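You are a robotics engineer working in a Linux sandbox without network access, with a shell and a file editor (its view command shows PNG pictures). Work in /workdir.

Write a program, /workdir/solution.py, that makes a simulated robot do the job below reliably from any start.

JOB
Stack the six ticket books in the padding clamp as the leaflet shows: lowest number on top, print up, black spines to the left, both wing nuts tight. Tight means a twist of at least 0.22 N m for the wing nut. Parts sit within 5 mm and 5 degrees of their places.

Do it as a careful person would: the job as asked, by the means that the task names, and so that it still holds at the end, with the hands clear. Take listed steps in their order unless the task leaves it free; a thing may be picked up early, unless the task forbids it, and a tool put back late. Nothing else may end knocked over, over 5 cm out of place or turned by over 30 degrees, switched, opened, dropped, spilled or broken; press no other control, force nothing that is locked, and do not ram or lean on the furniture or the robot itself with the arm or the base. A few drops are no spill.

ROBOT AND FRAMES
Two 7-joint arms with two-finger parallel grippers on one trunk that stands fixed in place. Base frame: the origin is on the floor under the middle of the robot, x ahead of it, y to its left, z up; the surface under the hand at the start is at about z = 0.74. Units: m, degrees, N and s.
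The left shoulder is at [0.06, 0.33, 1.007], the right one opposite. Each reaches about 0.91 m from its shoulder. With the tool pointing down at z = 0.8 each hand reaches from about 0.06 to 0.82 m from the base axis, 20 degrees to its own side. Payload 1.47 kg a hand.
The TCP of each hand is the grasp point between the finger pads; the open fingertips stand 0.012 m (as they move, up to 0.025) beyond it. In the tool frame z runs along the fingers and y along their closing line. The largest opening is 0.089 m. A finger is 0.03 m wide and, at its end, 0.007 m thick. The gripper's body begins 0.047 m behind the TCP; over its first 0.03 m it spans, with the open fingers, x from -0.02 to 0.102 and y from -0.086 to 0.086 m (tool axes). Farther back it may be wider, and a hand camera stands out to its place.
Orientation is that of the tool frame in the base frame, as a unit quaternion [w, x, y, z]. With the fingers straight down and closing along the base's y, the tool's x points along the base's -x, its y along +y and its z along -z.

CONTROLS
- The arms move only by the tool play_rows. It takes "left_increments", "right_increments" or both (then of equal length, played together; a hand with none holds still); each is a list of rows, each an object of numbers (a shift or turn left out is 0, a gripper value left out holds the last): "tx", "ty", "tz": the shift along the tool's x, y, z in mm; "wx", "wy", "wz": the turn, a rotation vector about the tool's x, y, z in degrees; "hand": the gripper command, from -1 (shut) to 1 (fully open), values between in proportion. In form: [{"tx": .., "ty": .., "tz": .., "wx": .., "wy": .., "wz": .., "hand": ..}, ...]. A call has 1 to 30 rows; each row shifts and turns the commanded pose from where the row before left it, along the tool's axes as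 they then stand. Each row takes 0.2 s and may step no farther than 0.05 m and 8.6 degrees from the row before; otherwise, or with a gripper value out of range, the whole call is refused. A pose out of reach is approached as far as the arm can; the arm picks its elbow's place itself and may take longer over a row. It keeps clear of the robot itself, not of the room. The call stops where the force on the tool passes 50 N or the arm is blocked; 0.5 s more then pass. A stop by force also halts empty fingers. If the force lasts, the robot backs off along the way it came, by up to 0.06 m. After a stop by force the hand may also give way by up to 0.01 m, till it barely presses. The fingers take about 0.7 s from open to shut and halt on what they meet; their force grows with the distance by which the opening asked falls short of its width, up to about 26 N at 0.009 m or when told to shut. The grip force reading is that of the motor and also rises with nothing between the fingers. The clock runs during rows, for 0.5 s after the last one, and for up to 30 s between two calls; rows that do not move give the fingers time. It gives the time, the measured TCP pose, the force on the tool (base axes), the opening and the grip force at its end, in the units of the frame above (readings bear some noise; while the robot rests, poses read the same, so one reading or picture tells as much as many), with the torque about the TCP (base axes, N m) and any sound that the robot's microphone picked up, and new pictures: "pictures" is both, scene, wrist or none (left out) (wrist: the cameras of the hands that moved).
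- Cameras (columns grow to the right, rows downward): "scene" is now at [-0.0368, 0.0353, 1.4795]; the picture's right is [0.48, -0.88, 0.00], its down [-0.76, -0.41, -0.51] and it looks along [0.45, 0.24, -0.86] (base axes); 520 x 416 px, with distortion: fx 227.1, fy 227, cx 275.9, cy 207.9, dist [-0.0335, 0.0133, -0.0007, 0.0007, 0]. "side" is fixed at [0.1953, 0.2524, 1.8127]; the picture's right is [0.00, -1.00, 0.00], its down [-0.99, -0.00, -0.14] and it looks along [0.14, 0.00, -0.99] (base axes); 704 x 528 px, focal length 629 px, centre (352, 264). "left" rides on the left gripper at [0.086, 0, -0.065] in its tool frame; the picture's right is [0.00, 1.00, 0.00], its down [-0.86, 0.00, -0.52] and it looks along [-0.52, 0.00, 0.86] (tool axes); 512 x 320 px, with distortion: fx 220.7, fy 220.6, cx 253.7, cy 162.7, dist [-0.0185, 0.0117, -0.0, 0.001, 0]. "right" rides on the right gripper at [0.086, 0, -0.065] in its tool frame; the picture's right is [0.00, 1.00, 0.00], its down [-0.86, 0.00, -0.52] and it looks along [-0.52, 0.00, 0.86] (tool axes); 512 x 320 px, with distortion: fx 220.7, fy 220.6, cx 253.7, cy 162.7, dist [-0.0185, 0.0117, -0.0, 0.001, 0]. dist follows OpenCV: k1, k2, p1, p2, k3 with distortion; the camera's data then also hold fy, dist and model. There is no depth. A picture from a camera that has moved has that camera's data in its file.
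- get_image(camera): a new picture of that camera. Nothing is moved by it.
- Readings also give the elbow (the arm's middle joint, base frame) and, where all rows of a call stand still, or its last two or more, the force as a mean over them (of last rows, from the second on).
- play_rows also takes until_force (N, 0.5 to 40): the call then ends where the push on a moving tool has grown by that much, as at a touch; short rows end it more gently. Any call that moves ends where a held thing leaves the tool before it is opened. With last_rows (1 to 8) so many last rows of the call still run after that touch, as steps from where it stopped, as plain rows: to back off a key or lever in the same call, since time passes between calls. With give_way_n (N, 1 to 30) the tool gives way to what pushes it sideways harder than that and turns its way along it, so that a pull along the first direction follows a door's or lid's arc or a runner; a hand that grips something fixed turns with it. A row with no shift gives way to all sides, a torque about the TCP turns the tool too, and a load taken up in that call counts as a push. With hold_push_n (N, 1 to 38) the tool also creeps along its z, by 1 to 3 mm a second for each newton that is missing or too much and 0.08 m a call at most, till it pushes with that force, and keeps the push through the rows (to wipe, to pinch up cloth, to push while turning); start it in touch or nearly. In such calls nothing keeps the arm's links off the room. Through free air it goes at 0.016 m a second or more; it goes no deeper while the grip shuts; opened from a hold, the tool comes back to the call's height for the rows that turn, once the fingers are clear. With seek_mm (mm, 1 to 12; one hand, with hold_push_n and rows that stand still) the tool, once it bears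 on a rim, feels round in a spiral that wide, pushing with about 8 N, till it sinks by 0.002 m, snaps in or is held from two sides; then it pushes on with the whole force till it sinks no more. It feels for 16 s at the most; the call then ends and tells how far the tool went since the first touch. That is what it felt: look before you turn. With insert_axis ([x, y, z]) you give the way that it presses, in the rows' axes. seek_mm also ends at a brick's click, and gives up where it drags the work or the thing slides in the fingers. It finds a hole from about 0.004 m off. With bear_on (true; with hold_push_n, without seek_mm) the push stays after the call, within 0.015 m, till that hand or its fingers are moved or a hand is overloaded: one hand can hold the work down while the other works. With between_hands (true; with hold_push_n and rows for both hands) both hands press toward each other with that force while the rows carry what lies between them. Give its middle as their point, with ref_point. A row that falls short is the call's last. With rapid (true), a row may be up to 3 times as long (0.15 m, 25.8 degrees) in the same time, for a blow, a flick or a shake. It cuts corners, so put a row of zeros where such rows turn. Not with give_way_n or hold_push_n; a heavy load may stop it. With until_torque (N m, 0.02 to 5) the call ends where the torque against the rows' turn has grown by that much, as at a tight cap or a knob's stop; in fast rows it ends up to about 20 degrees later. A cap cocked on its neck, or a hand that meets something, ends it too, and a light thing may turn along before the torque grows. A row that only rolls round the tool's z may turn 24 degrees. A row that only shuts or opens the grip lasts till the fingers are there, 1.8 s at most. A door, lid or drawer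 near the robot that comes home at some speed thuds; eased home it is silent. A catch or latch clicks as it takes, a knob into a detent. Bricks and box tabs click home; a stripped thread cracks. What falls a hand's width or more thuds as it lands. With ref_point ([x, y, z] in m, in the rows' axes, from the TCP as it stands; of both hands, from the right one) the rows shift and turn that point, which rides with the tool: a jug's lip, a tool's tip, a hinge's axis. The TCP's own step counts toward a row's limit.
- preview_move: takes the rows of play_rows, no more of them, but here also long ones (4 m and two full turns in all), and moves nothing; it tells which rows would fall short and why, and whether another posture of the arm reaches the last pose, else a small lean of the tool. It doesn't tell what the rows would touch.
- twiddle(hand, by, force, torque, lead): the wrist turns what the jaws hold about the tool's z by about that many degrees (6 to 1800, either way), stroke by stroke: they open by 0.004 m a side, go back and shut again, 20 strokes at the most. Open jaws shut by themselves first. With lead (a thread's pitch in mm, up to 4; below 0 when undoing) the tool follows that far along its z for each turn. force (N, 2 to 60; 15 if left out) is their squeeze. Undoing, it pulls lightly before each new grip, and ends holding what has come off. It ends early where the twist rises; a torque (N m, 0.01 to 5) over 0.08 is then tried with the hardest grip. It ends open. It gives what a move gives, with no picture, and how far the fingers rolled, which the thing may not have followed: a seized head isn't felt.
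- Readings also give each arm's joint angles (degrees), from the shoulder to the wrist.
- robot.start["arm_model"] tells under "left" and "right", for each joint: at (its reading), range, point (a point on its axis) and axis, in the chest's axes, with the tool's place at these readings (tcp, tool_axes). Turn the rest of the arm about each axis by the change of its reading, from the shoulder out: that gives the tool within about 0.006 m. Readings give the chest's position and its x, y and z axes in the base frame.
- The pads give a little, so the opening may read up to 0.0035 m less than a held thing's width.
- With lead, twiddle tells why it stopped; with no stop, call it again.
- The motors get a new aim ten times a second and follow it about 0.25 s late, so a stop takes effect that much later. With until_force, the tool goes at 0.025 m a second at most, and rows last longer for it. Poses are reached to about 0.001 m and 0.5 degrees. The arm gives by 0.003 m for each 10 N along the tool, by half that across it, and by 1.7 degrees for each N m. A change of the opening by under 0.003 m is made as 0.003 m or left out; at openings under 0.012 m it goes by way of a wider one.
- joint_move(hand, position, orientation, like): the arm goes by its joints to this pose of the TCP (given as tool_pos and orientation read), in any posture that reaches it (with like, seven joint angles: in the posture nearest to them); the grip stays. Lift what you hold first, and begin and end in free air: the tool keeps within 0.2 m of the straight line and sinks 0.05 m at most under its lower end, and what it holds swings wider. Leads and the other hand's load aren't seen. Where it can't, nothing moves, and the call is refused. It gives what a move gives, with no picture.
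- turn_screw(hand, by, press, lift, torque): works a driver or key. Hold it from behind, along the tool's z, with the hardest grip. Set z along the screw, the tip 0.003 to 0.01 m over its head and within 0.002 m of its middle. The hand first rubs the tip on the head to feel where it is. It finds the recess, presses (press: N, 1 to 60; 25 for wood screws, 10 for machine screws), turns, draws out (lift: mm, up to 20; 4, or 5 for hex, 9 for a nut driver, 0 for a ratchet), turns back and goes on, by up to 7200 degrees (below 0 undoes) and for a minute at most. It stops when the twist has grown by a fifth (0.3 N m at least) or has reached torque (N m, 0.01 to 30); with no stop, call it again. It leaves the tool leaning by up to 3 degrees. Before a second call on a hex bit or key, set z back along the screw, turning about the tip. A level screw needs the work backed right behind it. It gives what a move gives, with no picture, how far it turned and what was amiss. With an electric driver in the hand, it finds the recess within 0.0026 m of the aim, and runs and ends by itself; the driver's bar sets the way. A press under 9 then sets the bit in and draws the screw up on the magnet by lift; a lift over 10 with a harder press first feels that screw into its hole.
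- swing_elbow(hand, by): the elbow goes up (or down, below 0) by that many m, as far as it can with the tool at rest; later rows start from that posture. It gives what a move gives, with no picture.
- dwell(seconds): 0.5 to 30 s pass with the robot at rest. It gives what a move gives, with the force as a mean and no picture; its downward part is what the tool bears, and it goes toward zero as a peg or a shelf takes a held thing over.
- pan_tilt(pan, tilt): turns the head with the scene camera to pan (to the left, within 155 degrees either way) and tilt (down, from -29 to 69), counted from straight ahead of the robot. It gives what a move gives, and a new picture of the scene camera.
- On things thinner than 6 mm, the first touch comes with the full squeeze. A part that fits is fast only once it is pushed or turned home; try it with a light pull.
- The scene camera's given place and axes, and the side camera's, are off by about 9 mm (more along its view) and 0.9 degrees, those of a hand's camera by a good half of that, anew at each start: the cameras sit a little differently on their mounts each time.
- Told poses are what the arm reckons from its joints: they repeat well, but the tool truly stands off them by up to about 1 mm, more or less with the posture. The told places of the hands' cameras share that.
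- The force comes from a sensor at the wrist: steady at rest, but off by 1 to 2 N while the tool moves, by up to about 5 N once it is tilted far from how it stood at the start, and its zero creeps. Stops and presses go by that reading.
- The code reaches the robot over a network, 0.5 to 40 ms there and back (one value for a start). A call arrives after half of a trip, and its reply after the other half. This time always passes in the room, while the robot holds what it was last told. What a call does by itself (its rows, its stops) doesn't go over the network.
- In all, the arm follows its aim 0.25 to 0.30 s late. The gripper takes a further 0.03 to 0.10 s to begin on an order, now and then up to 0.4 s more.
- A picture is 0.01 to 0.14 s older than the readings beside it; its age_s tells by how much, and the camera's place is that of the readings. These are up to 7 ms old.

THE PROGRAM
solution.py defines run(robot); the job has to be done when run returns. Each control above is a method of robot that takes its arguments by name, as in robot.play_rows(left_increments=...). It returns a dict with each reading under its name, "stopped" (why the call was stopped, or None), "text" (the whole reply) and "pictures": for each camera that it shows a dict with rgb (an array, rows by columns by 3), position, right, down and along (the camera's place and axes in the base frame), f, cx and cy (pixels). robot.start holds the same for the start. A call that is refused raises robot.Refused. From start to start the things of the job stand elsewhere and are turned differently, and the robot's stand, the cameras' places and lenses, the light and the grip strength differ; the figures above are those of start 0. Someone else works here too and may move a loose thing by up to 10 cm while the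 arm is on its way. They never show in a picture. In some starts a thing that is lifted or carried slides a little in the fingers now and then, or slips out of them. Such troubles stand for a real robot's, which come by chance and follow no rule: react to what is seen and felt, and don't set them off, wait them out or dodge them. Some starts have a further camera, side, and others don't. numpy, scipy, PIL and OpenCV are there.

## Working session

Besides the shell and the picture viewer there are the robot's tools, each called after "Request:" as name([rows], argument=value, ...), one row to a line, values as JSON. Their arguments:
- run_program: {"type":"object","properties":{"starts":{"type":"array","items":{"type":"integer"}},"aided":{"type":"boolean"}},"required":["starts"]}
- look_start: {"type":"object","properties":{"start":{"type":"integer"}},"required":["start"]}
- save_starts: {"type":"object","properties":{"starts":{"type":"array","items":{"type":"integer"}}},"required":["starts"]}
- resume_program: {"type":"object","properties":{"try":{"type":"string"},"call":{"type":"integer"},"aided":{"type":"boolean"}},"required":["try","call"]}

Start 0 reads:
time: 0.0
left_tool_pos: [0.4325, 0.3032, 1.0208]
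left_orientation: [0.0, 0.0, 1.0, -0.001]
left_wrist_force: [0.0, 0.0, 0.0]
left_torque: [0.0, 0.0, 0.0]
left_width: 0.0888
left_finger_force: 0.1
left_joint angles: [48.3, -26.3, -37.0, 127.8, -16.1, 74.3, -161.3]
left_elbow: [0.0219, 0.42, 1.2879]
right_tool_pos: [0.5228, -0.0255, 1.0557]
right_orientation: [0.001, 0.0, 1.0, -0.001]
right_wrist_force: [0.0, 0.0, 0.0]
right_torque: [0.0, 0.0, 0.0]
right_width: 0.0888
right_finger_force: 0.0
right_joint angles: [14.9, 16.3, 22.5, 83.1, -6.4, 81.8, -142.5]
right_elbow: [0.1791, -0.2771, 1.275]
chest position: [0.0, 0.0001, 1.007]
chest axes: [[1.0, 0.0, 0.0], [0.0, 1.0, 0.0], [0.0, 0.0, 1.0]]
head pan, tilt: [28.4, 59.2]
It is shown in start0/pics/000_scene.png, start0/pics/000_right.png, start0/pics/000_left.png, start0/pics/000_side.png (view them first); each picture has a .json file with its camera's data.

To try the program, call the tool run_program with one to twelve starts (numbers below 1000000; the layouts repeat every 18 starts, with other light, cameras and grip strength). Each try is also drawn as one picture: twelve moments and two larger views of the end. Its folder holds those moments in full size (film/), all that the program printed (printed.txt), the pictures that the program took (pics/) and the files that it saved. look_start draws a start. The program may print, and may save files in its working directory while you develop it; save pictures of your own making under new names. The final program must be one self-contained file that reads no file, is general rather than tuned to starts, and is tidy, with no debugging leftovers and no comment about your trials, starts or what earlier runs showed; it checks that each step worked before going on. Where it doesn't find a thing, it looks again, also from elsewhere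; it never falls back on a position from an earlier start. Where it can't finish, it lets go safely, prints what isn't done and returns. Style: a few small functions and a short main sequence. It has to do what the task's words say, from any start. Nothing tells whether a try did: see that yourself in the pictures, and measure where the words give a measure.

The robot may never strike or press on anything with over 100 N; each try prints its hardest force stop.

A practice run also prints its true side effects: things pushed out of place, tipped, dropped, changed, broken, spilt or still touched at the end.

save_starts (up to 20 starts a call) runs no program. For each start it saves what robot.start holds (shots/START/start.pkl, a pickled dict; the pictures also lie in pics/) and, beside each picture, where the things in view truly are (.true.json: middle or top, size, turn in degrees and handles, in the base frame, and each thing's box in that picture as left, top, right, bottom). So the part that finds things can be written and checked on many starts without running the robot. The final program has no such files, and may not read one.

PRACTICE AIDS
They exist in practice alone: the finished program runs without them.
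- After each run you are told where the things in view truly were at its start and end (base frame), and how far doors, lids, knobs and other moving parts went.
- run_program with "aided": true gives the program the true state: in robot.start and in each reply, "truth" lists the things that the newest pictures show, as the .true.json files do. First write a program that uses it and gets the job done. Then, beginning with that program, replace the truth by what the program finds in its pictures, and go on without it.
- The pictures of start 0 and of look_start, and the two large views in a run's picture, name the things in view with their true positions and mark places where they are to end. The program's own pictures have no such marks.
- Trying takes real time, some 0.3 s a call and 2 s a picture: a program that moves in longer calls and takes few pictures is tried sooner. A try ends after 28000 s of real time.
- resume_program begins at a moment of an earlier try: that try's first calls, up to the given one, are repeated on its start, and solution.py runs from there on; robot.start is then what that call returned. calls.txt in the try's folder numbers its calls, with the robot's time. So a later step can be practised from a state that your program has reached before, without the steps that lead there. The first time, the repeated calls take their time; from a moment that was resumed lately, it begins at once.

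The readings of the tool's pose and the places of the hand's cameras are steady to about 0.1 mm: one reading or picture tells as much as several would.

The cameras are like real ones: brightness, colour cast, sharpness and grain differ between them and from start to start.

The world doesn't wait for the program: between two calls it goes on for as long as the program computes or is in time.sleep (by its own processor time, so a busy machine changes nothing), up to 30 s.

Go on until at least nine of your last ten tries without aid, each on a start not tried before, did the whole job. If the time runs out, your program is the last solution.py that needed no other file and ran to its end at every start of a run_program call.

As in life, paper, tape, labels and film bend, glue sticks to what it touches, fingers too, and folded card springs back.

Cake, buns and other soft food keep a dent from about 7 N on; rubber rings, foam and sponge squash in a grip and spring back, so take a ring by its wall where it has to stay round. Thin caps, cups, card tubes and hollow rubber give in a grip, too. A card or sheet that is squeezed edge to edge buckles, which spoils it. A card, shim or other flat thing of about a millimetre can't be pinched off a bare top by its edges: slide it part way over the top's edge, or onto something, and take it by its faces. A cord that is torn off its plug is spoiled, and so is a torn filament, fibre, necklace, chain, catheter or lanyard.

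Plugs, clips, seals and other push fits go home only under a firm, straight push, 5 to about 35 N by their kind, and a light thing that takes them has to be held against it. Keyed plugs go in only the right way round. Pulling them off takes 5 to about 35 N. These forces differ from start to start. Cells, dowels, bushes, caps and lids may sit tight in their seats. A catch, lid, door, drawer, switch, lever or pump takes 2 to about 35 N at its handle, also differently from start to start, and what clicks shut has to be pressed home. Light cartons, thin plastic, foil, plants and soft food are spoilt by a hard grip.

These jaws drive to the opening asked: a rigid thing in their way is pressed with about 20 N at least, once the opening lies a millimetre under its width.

```bash
cd /workdir; ls -laR . | head -50; for f in start0/pics/*.json; do echo $f; cat $f; echo; done; nproc; free -g; python3 -c "import cv2, numpy, scipy; print(cv2.__version__, numpy.__version__, scipy.__version__)"
```

```text
.:
total 16
drwxr-xr-x  4 agent agent 4096 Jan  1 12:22 .
drwxr-xr-x 22 root  root  4096 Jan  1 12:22 ..
drwxr-xr-x  2 agent agent 4096 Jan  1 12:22 pics
drwxr-xr-x  3 agent agent 4096 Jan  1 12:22 start0

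./pics:
total 8
drwxr-xr-x 2 agent agent 4096 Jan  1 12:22 .
drwxr-xr-x 4 agent agent 4096 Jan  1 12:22 ..

./start0:
total 12
drwxr-xr-x 3 agent agent 4096 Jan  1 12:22 .
drwxr-xr-x 4 agent agent 4096 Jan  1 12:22 ..
drwxr-xr-x 2 agent agent 4096 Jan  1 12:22 pics

./start0/pics:
total 1344
drwxr-xr-x 2 agent agent   4096 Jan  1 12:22 .
drwxr-xr-x 3 agent agent   4096 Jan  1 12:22 ..
-rw-r--r-- 1 agent agent    272 Jan  1  1970 000_left.json
-rw-r--r-- 1 agent agent 269834 Jan  1  1970 000_left.png
-rw-r--r-- 1 agent agent    271 Jan  1  1970 000_right.json
-rw-r--r-- 1 agent agent 262769 Jan  1  1970 000_right.png
-rw-r--r-- 1 agent agent    277 Jan  1  1970 000_scene.json
-rw-r--r-- 1 agent agent 325487 Jan  1  1970 000_scene.png
-rw-r--r-- 1 agent agent    193 Jan  1  1970 000_side.json
-rw-r--r-- 1 agent agent 484793 Jan  1  1970 000_side.png
start0/pics/000_left.json
{"position": [0.3467, 0.3035, 1.0858], "right": [-0.0005, 1.0, -0.0017], "down": [0.8564, 0.0014, 0.5163], "along": [0.5163, -0.0011, -0.8564], "f": 220.7, "cx": 253.7, "cy": 162.7, "fy": 220.6, "dist": [-0.0185, 0.0117, -0.0, 0.001, 0], "model": "radial", "age_s": 0.035}
start0/pics/000_right.json
{"position": [0.4368, -0.0249, 1.1203], "right": [0.0004, 1.0, -0.0021], "down": [0.8559, 0.0007, 0.5172], "along": [0.5172, -0.002, -0.8559], "f": 220.7, "cx": 253.7, "cy": 162.7, "fy": 220.6, "dist": [-0.0185, 0.0117, -0.0, 0.001, 0], "model": "radial", "age_s": 0.025}
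start0/pics/000_scene.json
{"position": [-0.0368, 0.0353, 1.4795], "right": [0.4763, -0.8793, 0.0], "down": [-0.7552, -0.4091, -0.5122], "along": [0.4504, 0.244, -0.8588], "f": 227.1, "cx": 275.9, "cy": 207.9, "fy": 227.0, "dist": [-0.0335, 0.0133, -0.0007, 0.0007, 0], "model": "radial", "age_s": 0.046}
start0/pics/000_side.json
{"position": [0.1953, 0.2524, 1.8127], "right": [0.0041, -1.0, 0.0], "down": [-0.9899, -0.0041, -0.142], "along": [0.142, 0.0006, -0.9899], "f": 629.4, "cx": 352.0, "cy": 264.0, "age_s": 0.058}
2
               total        used        free      shared  buff/cache   available
Mem:               3           0           3           0           0           3
Swap:              0           0           0
4.12.0 2.3.5 1.16.1
```

View /workdir/start0/pics/000_scene.png

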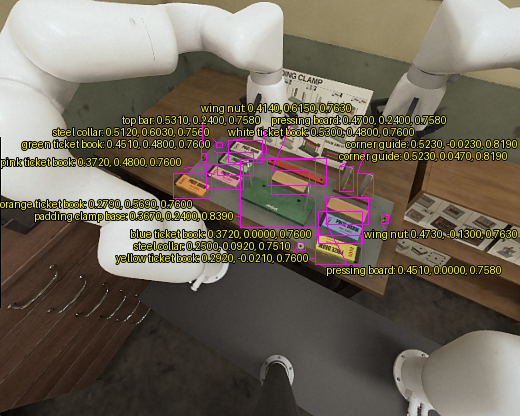

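View /workdir/start0/pics/000_side.png

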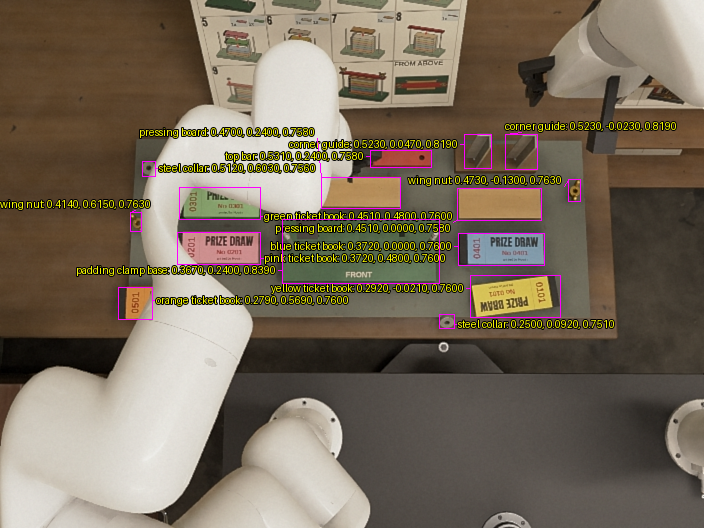

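View /workdir/start0/pics/000_left.png

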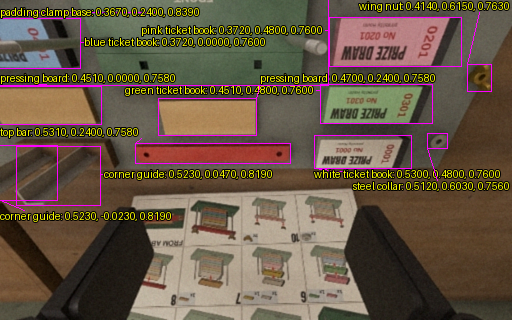

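View /workdir/start0/pics/000_right.png

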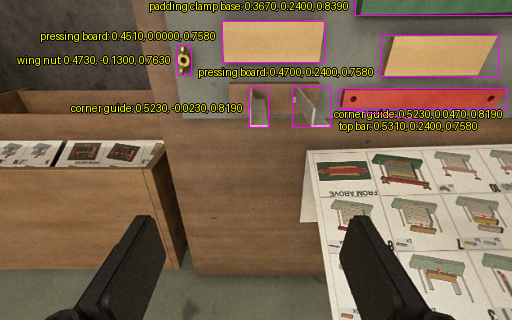

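Request:
save_starts(starts=[0,1,2,3,4,5,6,7,8,9,10,11,12,13,14,15,16,17])

```text
shots/0: start.pkl, pics/000_scene.true.json, pics/000_right.true.json, pics/000_left.true.json, pics/000_side.true.json
shots/1: start.pkl, pics/000_scene.true.json, pics/000_right.true.json, pics/000_left.true.json, pics/000_side.true.json
shots/2: start.pkl, pics/000_scene.true.json, pics/000_right.true.json, pics/000_left.true.json, pics/000_side.true.json
shots/3: start.pkl, pics/000_scene.true.json, pics/000_right.true.json, pics/000_left.true.json, pics/000_side.true.json
shots/4: start.pkl, pics/000_scene.true.json, pics/000_right.true.json, pics/000_left.true.json, pics/000_side.true.json
shots/5: start.pkl, pics/000_scene.true.json, pics/000_right.true.json, pics/000_left.true.json, pics/000_side.true.json
shots/6: start.pkl, pics/000_scene.true.json, pics/000_right.true.json, pics/000_left.true.json, pics/000_side.true.json
shots/7: start.pkl, pics/000_scene.true.json, pics/000_right.true.json, pics/000_left.true.json, pics/000_side.true.json
shots/8: start.pkl, pics/000_scene.true.json, pics/000_right.true.json, pics/000_left.true.json, pics/000_side.true.json
shots/9: start.pkl, pics/000_scene.true.json, pics/000_right.true.json, pics/000_left.true.json, pics/000_side.true.json
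shots/10: start.pkl, pics/000_scene.true.json, pics/000_right.true.json, pics/000_left.true.json, pics/000_side.true.json
shots/11: start.pkl, pics/000_scene.true.json, pics/000_right.true.json, pics/000_left.true.json, pics/000_side.true.json
shots/12: start.pkl, pics/000_scene.true.json, pics/000_right.true.json, pics/000_left.true.json, pics/000_side.true.json
shots/13: start.pkl, pics/000_scene.true.json, pics/000_right.true.json, pics/000_left.true.json, pics/000_side.true.json
shots/14: start.pkl, pics/000_scene.true.json, pics/000_right.true.json, pics/000_left.true.json, pics/000_side.true.json
shots/15: start.pkl, pics/000_scene.true.json, pics/000_right.true.json, pics/000_left.true.json, pics/000_side.true.json
shots/16: start.pkl, pics/000_scene.true.json, pics/000_right.true.json, pics/000_left.true.json, pics/000_side.true.json
shots/17: start.pkl, pics/000_scene.true.json, pics/000_right.true.json, pics/000_left.true.json, pics/000_side.true.json
```

```bash
cd /workdir; ls shots/0 shots/0/pics; cat shots/0/pics/000_scene.true.json; echo; python3 -c "
import pickle
s=pickle.load(open('shots/0/start.pkl','rb'))
for k,v in s.items():
    if k=='pictures':
        for c,p in v.items(): print(c,{a:(b if a!='rgb' else b.shape) for a,b in p.items()})
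    else: print(k,repr(v))
"
```

```text
shots/0:
pics
start.pkl

shots/0/pics:
000_left.json
000_left.png
000_left.true.json
000_right.json
000_right.png
000_right.true.json
000_scene.json
000_scene.png
000_scene.true.json
000_side.json
000_side.png
000_side.true.json
{"time_s": 0.0, "things": [{"name": "corner guide", "centre": [0.523, 0.047, 0.819], "size": [0.025, 0.025, 0.125], "yaw": -90.0, "tilt": 0, "foot_top_z": [0.757, 0.882], "box": [339, 166, 353, 191]}, {"name": "corner guide", "centre": [0.523, -0.023, 0.819], "size": [0.025, 0.025, 0.125], "yaw": -90.0, "tilt": 0, "foot_top_z": [0.757, 0.882], "box": [357, 173, 373, 198]}, {"name": "orange ticket book", "centre": [0.279, 0.569, 0.76], "size": [0.14, 0.052, 0.016], "yaw": -89.0, "tilt": 0, "foot_top_z": [0.752, 0.768], "box": [173, 173, 211, 198]}, {"name": "blue ticket book", "centre": [0.372, 0.0, 0.76], "size": [0.14, 0.052, 0.016], "yaw": -90.0, "tilt": 0, "foot_top_z": [0.752, 0.768], "box": [318, 211, 362, 243]}, {"name": "green ticket book", "centre": [0.451, 0.48, 0.76], "size": [0.14, 0.052, 0.016], "yaw": -90.0, "tilt": 0, "foot_top_z": [0.752, 0.768], "box": [217, 152, 253, 175]}, {"name": "pink ticket book", "centre": [0.372, 0.48, 0.76], "size": [0.14, 0.052, 0.016], "yaw": -90.0, "tilt": 0, "foot_top_z": [0.752, 0.768], "box": [206, 164, 243, 189]}, {"name": "yellow ticket book", "centre": [0.292, -0.021, 0.76], "size": [0.14, 0.052, 0.016], "yaw": 98.0, "tilt": 0, "foot_top_z": [0.752, 0.768], "box": [315, 235, 361, 264]}, {"name": "white ticket book", "centre": [0.53, 0.48, 0.76], "size": [0.14, 0.052, 0.016], "yaw": -90.0, "tilt": 0, "foot_top_z": [0.752, 0.768], "box": [228, 140, 262, 162]}, {"name": "pressing board", "centre": [0.451, 0.0, 0.758], "size": [0.14, 0.052, 0.012], "yaw": -90.0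, "tilt": 0, "foot_top_z": [0.752, 0.764], "box": [326, 197, 368, 224]}, {"name": "pressing board", "centre": [0.47, 0.24, 0.758], "size": [0.14, 0.052, 0.012], "yaw": -90.0, "tilt": 0, "foot_top_z": [0.752, 0.764], "box": [271, 170, 309, 194]}, {"name": "top bar", "centre": [0.531, 0.24, 0.758], "size": [0.248, 0.028, 0.012], "yaw": -90.0, "tilt": 0, "foot_top_z": [0.752, 0.764], "box": [267, 158, 326, 185]}, {"name": "steel collar", "centre": [0.512, 0.603, 0.756], "size": [0.024, 0.024, 0.008], "yaw": 109.0, "tilt": 0, "foot_top_z": [0.752, 0.76], "box": [216, 142, 222, 147]}, {"name": "steel collar", "centre": [0.25, 0.092, 0.751], "size": [0.024, 0.024, 0.008], "yaw": -55.0, "tilt": 45, "foot_top_z": [0.736, 0.766], "box": [297, 242, 305, 250]}, {"name": "wing nut", "centre": [0.414, 0.615, 0.763], "size": [0.04, 0.018, 0.021], "yaw": -146.0, "tilt": 0, "foot_top_z": [0.752, 0.773], "box": [201, 153, 206, 161]}, {"name": "wing nut", "centre": [0.473, -0.13, 0.763], "size": [0.04, 0.018, 0.021], "yaw": -13.0, "tilt": 0, "foot_top_z": [0.752, 0.773], "box": [381, 214, 388, 223]}, {"name": "padding clamp base", "centre": [0.367, 0.24, 0.839], "size": [0.256, 0.104, 0.173], "yaw": -90.0, "tilt": 0, "foot_top_z": [0.752, 0.925], "box": [240, 159, 315, 227]}]}
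stopped None
text 'time: 0.0\nleft_tool_pos: [0.4325, 0.3032, 1.0208]\nleft_orientation: [0.0, 0.0, 1.0, -0.001]\nleft_wrist_force: [0.0, 0.0, 0.0]\nleft_torque: [0.0, 0.0, 0.0]\nleft_width: 0.0888\nleft_finger_force: 0.1\nleft_joint angles: [48.3, -26.3, -37.0, 127.8, -16.1, 74.3, -161.3]\nleft_elbow: [0.0219, 0.42, 1.2879]\nright_tool_pos: [0.5228, -0.0255, 1.0557]\nright_orientation: [0.001, 0.0, 1.0, -0.001]\nright_wrist_force: [0.0, 0.0, 0.0]\nright_torque: [0.0, 0.0, 0.0]\nright_width: 0.0888\nright_finger_force: 0.0\nright_joint angles: [14.9, 16.3, 22.5, 83.1, -6.4, 81.8, -142.5]\nright_elbow: [0.1791, -0.2771, 1.275]\nchest position: [0.0, 0.0001, 1.007]\nchest axes: [[1.0, 0.0, 0.0], [0.0, 1.0, 0.0], [0.0, 0.0, 1.0]]\nhead pan, tilt: [28.4, 59.2]'
time 0.0
left_tool_pos [0.4325, 0.3032, 1.0208]
left_orientation [0.0, 0.0, 1.0, -0.001]
left_wrist_force [0.0, 0.0, 0.0]
left_torque [0.0, 0.0, 0.0]
left_width 0.0888
left_finger_force 0.1
left_joint angles [48.3, -26.3, -37.0, 127.8, -16.1, 74.3, -161.3]
left_elbow [0.0219, 0.42, 1.2879]
right_tool_pos [0.5228, -0.0255, 1.0557]
right_orientation [0.001, 0.0, 1.0, -0.001]
right_wrist_force [0.0, 0.0, 0.0]
right_torque [0.0, 0.0, 0.0]
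right_width 0.0888
right_finger_force 0.0
right_joint angles [14.9, 16.3, 22.5, 83.1, -6.4, 81.8, -142.5]
right_elbow [0.1791, -0.2771, 1.275]
chest position [0.0, 0.0001, 1.007]
chest axes [[1.0, 0.0, 0.0], [0.0, 1.0, 0.0], [0.0, 0.0, 1.0]]
head pan, tilt [28.4, 59.2]
scene {'position': array([-0.0368,  0.0353,  1.4795]), 'right': array([ 0.4763, -0.8793,  0.    ]), 'down': array([-0.7552, -0.4091, -0.5122]), 'along': array([ 0.4504,  0.244 , -0.8588]), 'f': 227.1, 'cx': 275.9, 'cy': 207.9, 'fy': 227.0, 'dist': array([-0.0335,  0.0133, -0.0007,  0.0007,  0.    ]), 'model': 'radial', 'age_s': 0.046, 'rgb': (416, 520, 3)}
right {'position': array([ 0.4368, -0.0249,  1.1203]), 'right': array([ 4.0e-04,  1.0e+00, -2.1e-03]), 'down': array([8.559e-01, 7.000e-04, 5.172e-01]), 'along': array([ 0.5172, -0.002 , -0.8559]), 'f': 220.7, 'cx': 253.7, 'cy': 162.7, 'fy': 220.6, 'dist': array([-0.0185,  0.0117, -0.    ,  0.001 ,  0.    ]), 'model': 'radial', 'age_s': 0.025, 'rgb': (320, 512, 3)}
left {'position': array([0.3467, 0.3035, 1.0858]), 'right': array([-5.0e-04,  1.0e+00, -1.7e-03]), 'down': array([0.8564, 0.0014, 0.5163]), 'along': array([ 0.5163, -0.0011, -0.8564]), 'f': 220.7, 'cx': 253.7, 'cy': 162.7, 'fy': 220.6, 'dist': array([-0.0185,  0.0117, -0.    ,  0.001 ,  0.    ]), 'model': 'radial', 'age_s': 0.035, 'rgb': (320, 512, 3)}
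side {'position': array([0.1953, 0.2524, 1.8127]), 'right': array([ 0.0041, -1.    ,  0.    ]), 'down': array([-0.9899, -0.0041, -0.142 ]), 'along': array([ 1.420e-01,  6.000e-04, -9.899e-01]), 'f': 629.4, 'cx': 352.0, 'cy': 264.0, 'age_s': 0.058, 'rgb': (528, 704, 3)}
arm_model {'left': {'at': [48.34, -26.34, -37.0, 127.81, -16.06, 74.31, -161.28], 'range': [[-175.0, 175.0], [-116.0, 118.0], [-175.0, 175.0], [-3.0, 181.0], [-175.0, 175.0], [-95.0, 178.0], [-175.0, 175.0]], 'point': [[0.06, 0.33, 0.0], [0.06, 0.33, 0.0], [-0.0264, 0.4271, 0.2626], [0.0222, 0.4201, 0.2812], [0.3604, 0.3279, 0.2606], [0.3604, 0.3279, 0.2606], [0.4324, 0.3034, 0.1637]], 'axis': [[0.0, 0.0, -1.0], [0.7471, 0.6647, 0.0], [0.2949, -0.3315, -0.8962], [0.2382, 0.9338, -0.267], [-0.9119, 0.3097, 0.2694], [0.3214, 0.9469, -0.0007], [-0.0008, 0.001, 1.0]], 'slides': [False, False, False, False, False, False, False], 'tcp': [0.4326, 0.3032, 0.0139], 'tool_axes': [[-1.0, 0.0004, -0.0008], [0.0004, 1.0, -0.001], [0.0008, -0.001, -1.0]]}, 'right': {'at': [14.88, 16.31, 22.52, 83.07, -6.36, 81.83, -142.46], 'range': [[-175.0, 175.0], [-116.0, 118.0], [-175.0, 175.0], [-3.0, 181.0], [-175.0, 175.0], [-95.0, 178.0], [-175.0, 175.0]], 'point': [[0.06, -0.33, 0.0], [0.06, -0.33, 0.0], [0.1395, -0.3089, 0.2812], [0.1793, -0.2775, 0.2676], [0.4622, -0.0713, 0.2954], [0.4622, -0.0713, 0.2954], [0.5227, -0.0251, 0.1984]], 'axis': [[0.0, 0.0, 1.0], [-0.2569, 0.9664, 0.0], [0.2714, 0.0721, 0.9598], [-0.5926, 0.7983, 0.1075], [0.7856, 0.6023, -0.1416], [-0.6086, 0.7935, -0.0021], [0.0016, -0.0014, -1.0]], 'slides': [False, False, False, False, False, False, False], 'tcp': [0.5229, -0.0253, 0.0486], 'tool_axes': [[-1.0, 0.0008, -0.0016], [0.0008, 1.0, -0.0014], [0.0016, -0.0014, -1.0]]}}
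```

```bash
cd /workdir; mkdir -p tmp; python3 -c "
import cv2,numpy as np
ims=[cv2.imread(f'shots/{i}/pics/000_side.png') for i in range(18)]
for k in range(3):
    a=ims[k*6:k*6+6]
    cv2.imwrite(f'tmp/side{k}.png',np.vstack([np.hstack(a[0:3]),np.hstack(a[3:6])]))
"
```

```text
(no output)
```

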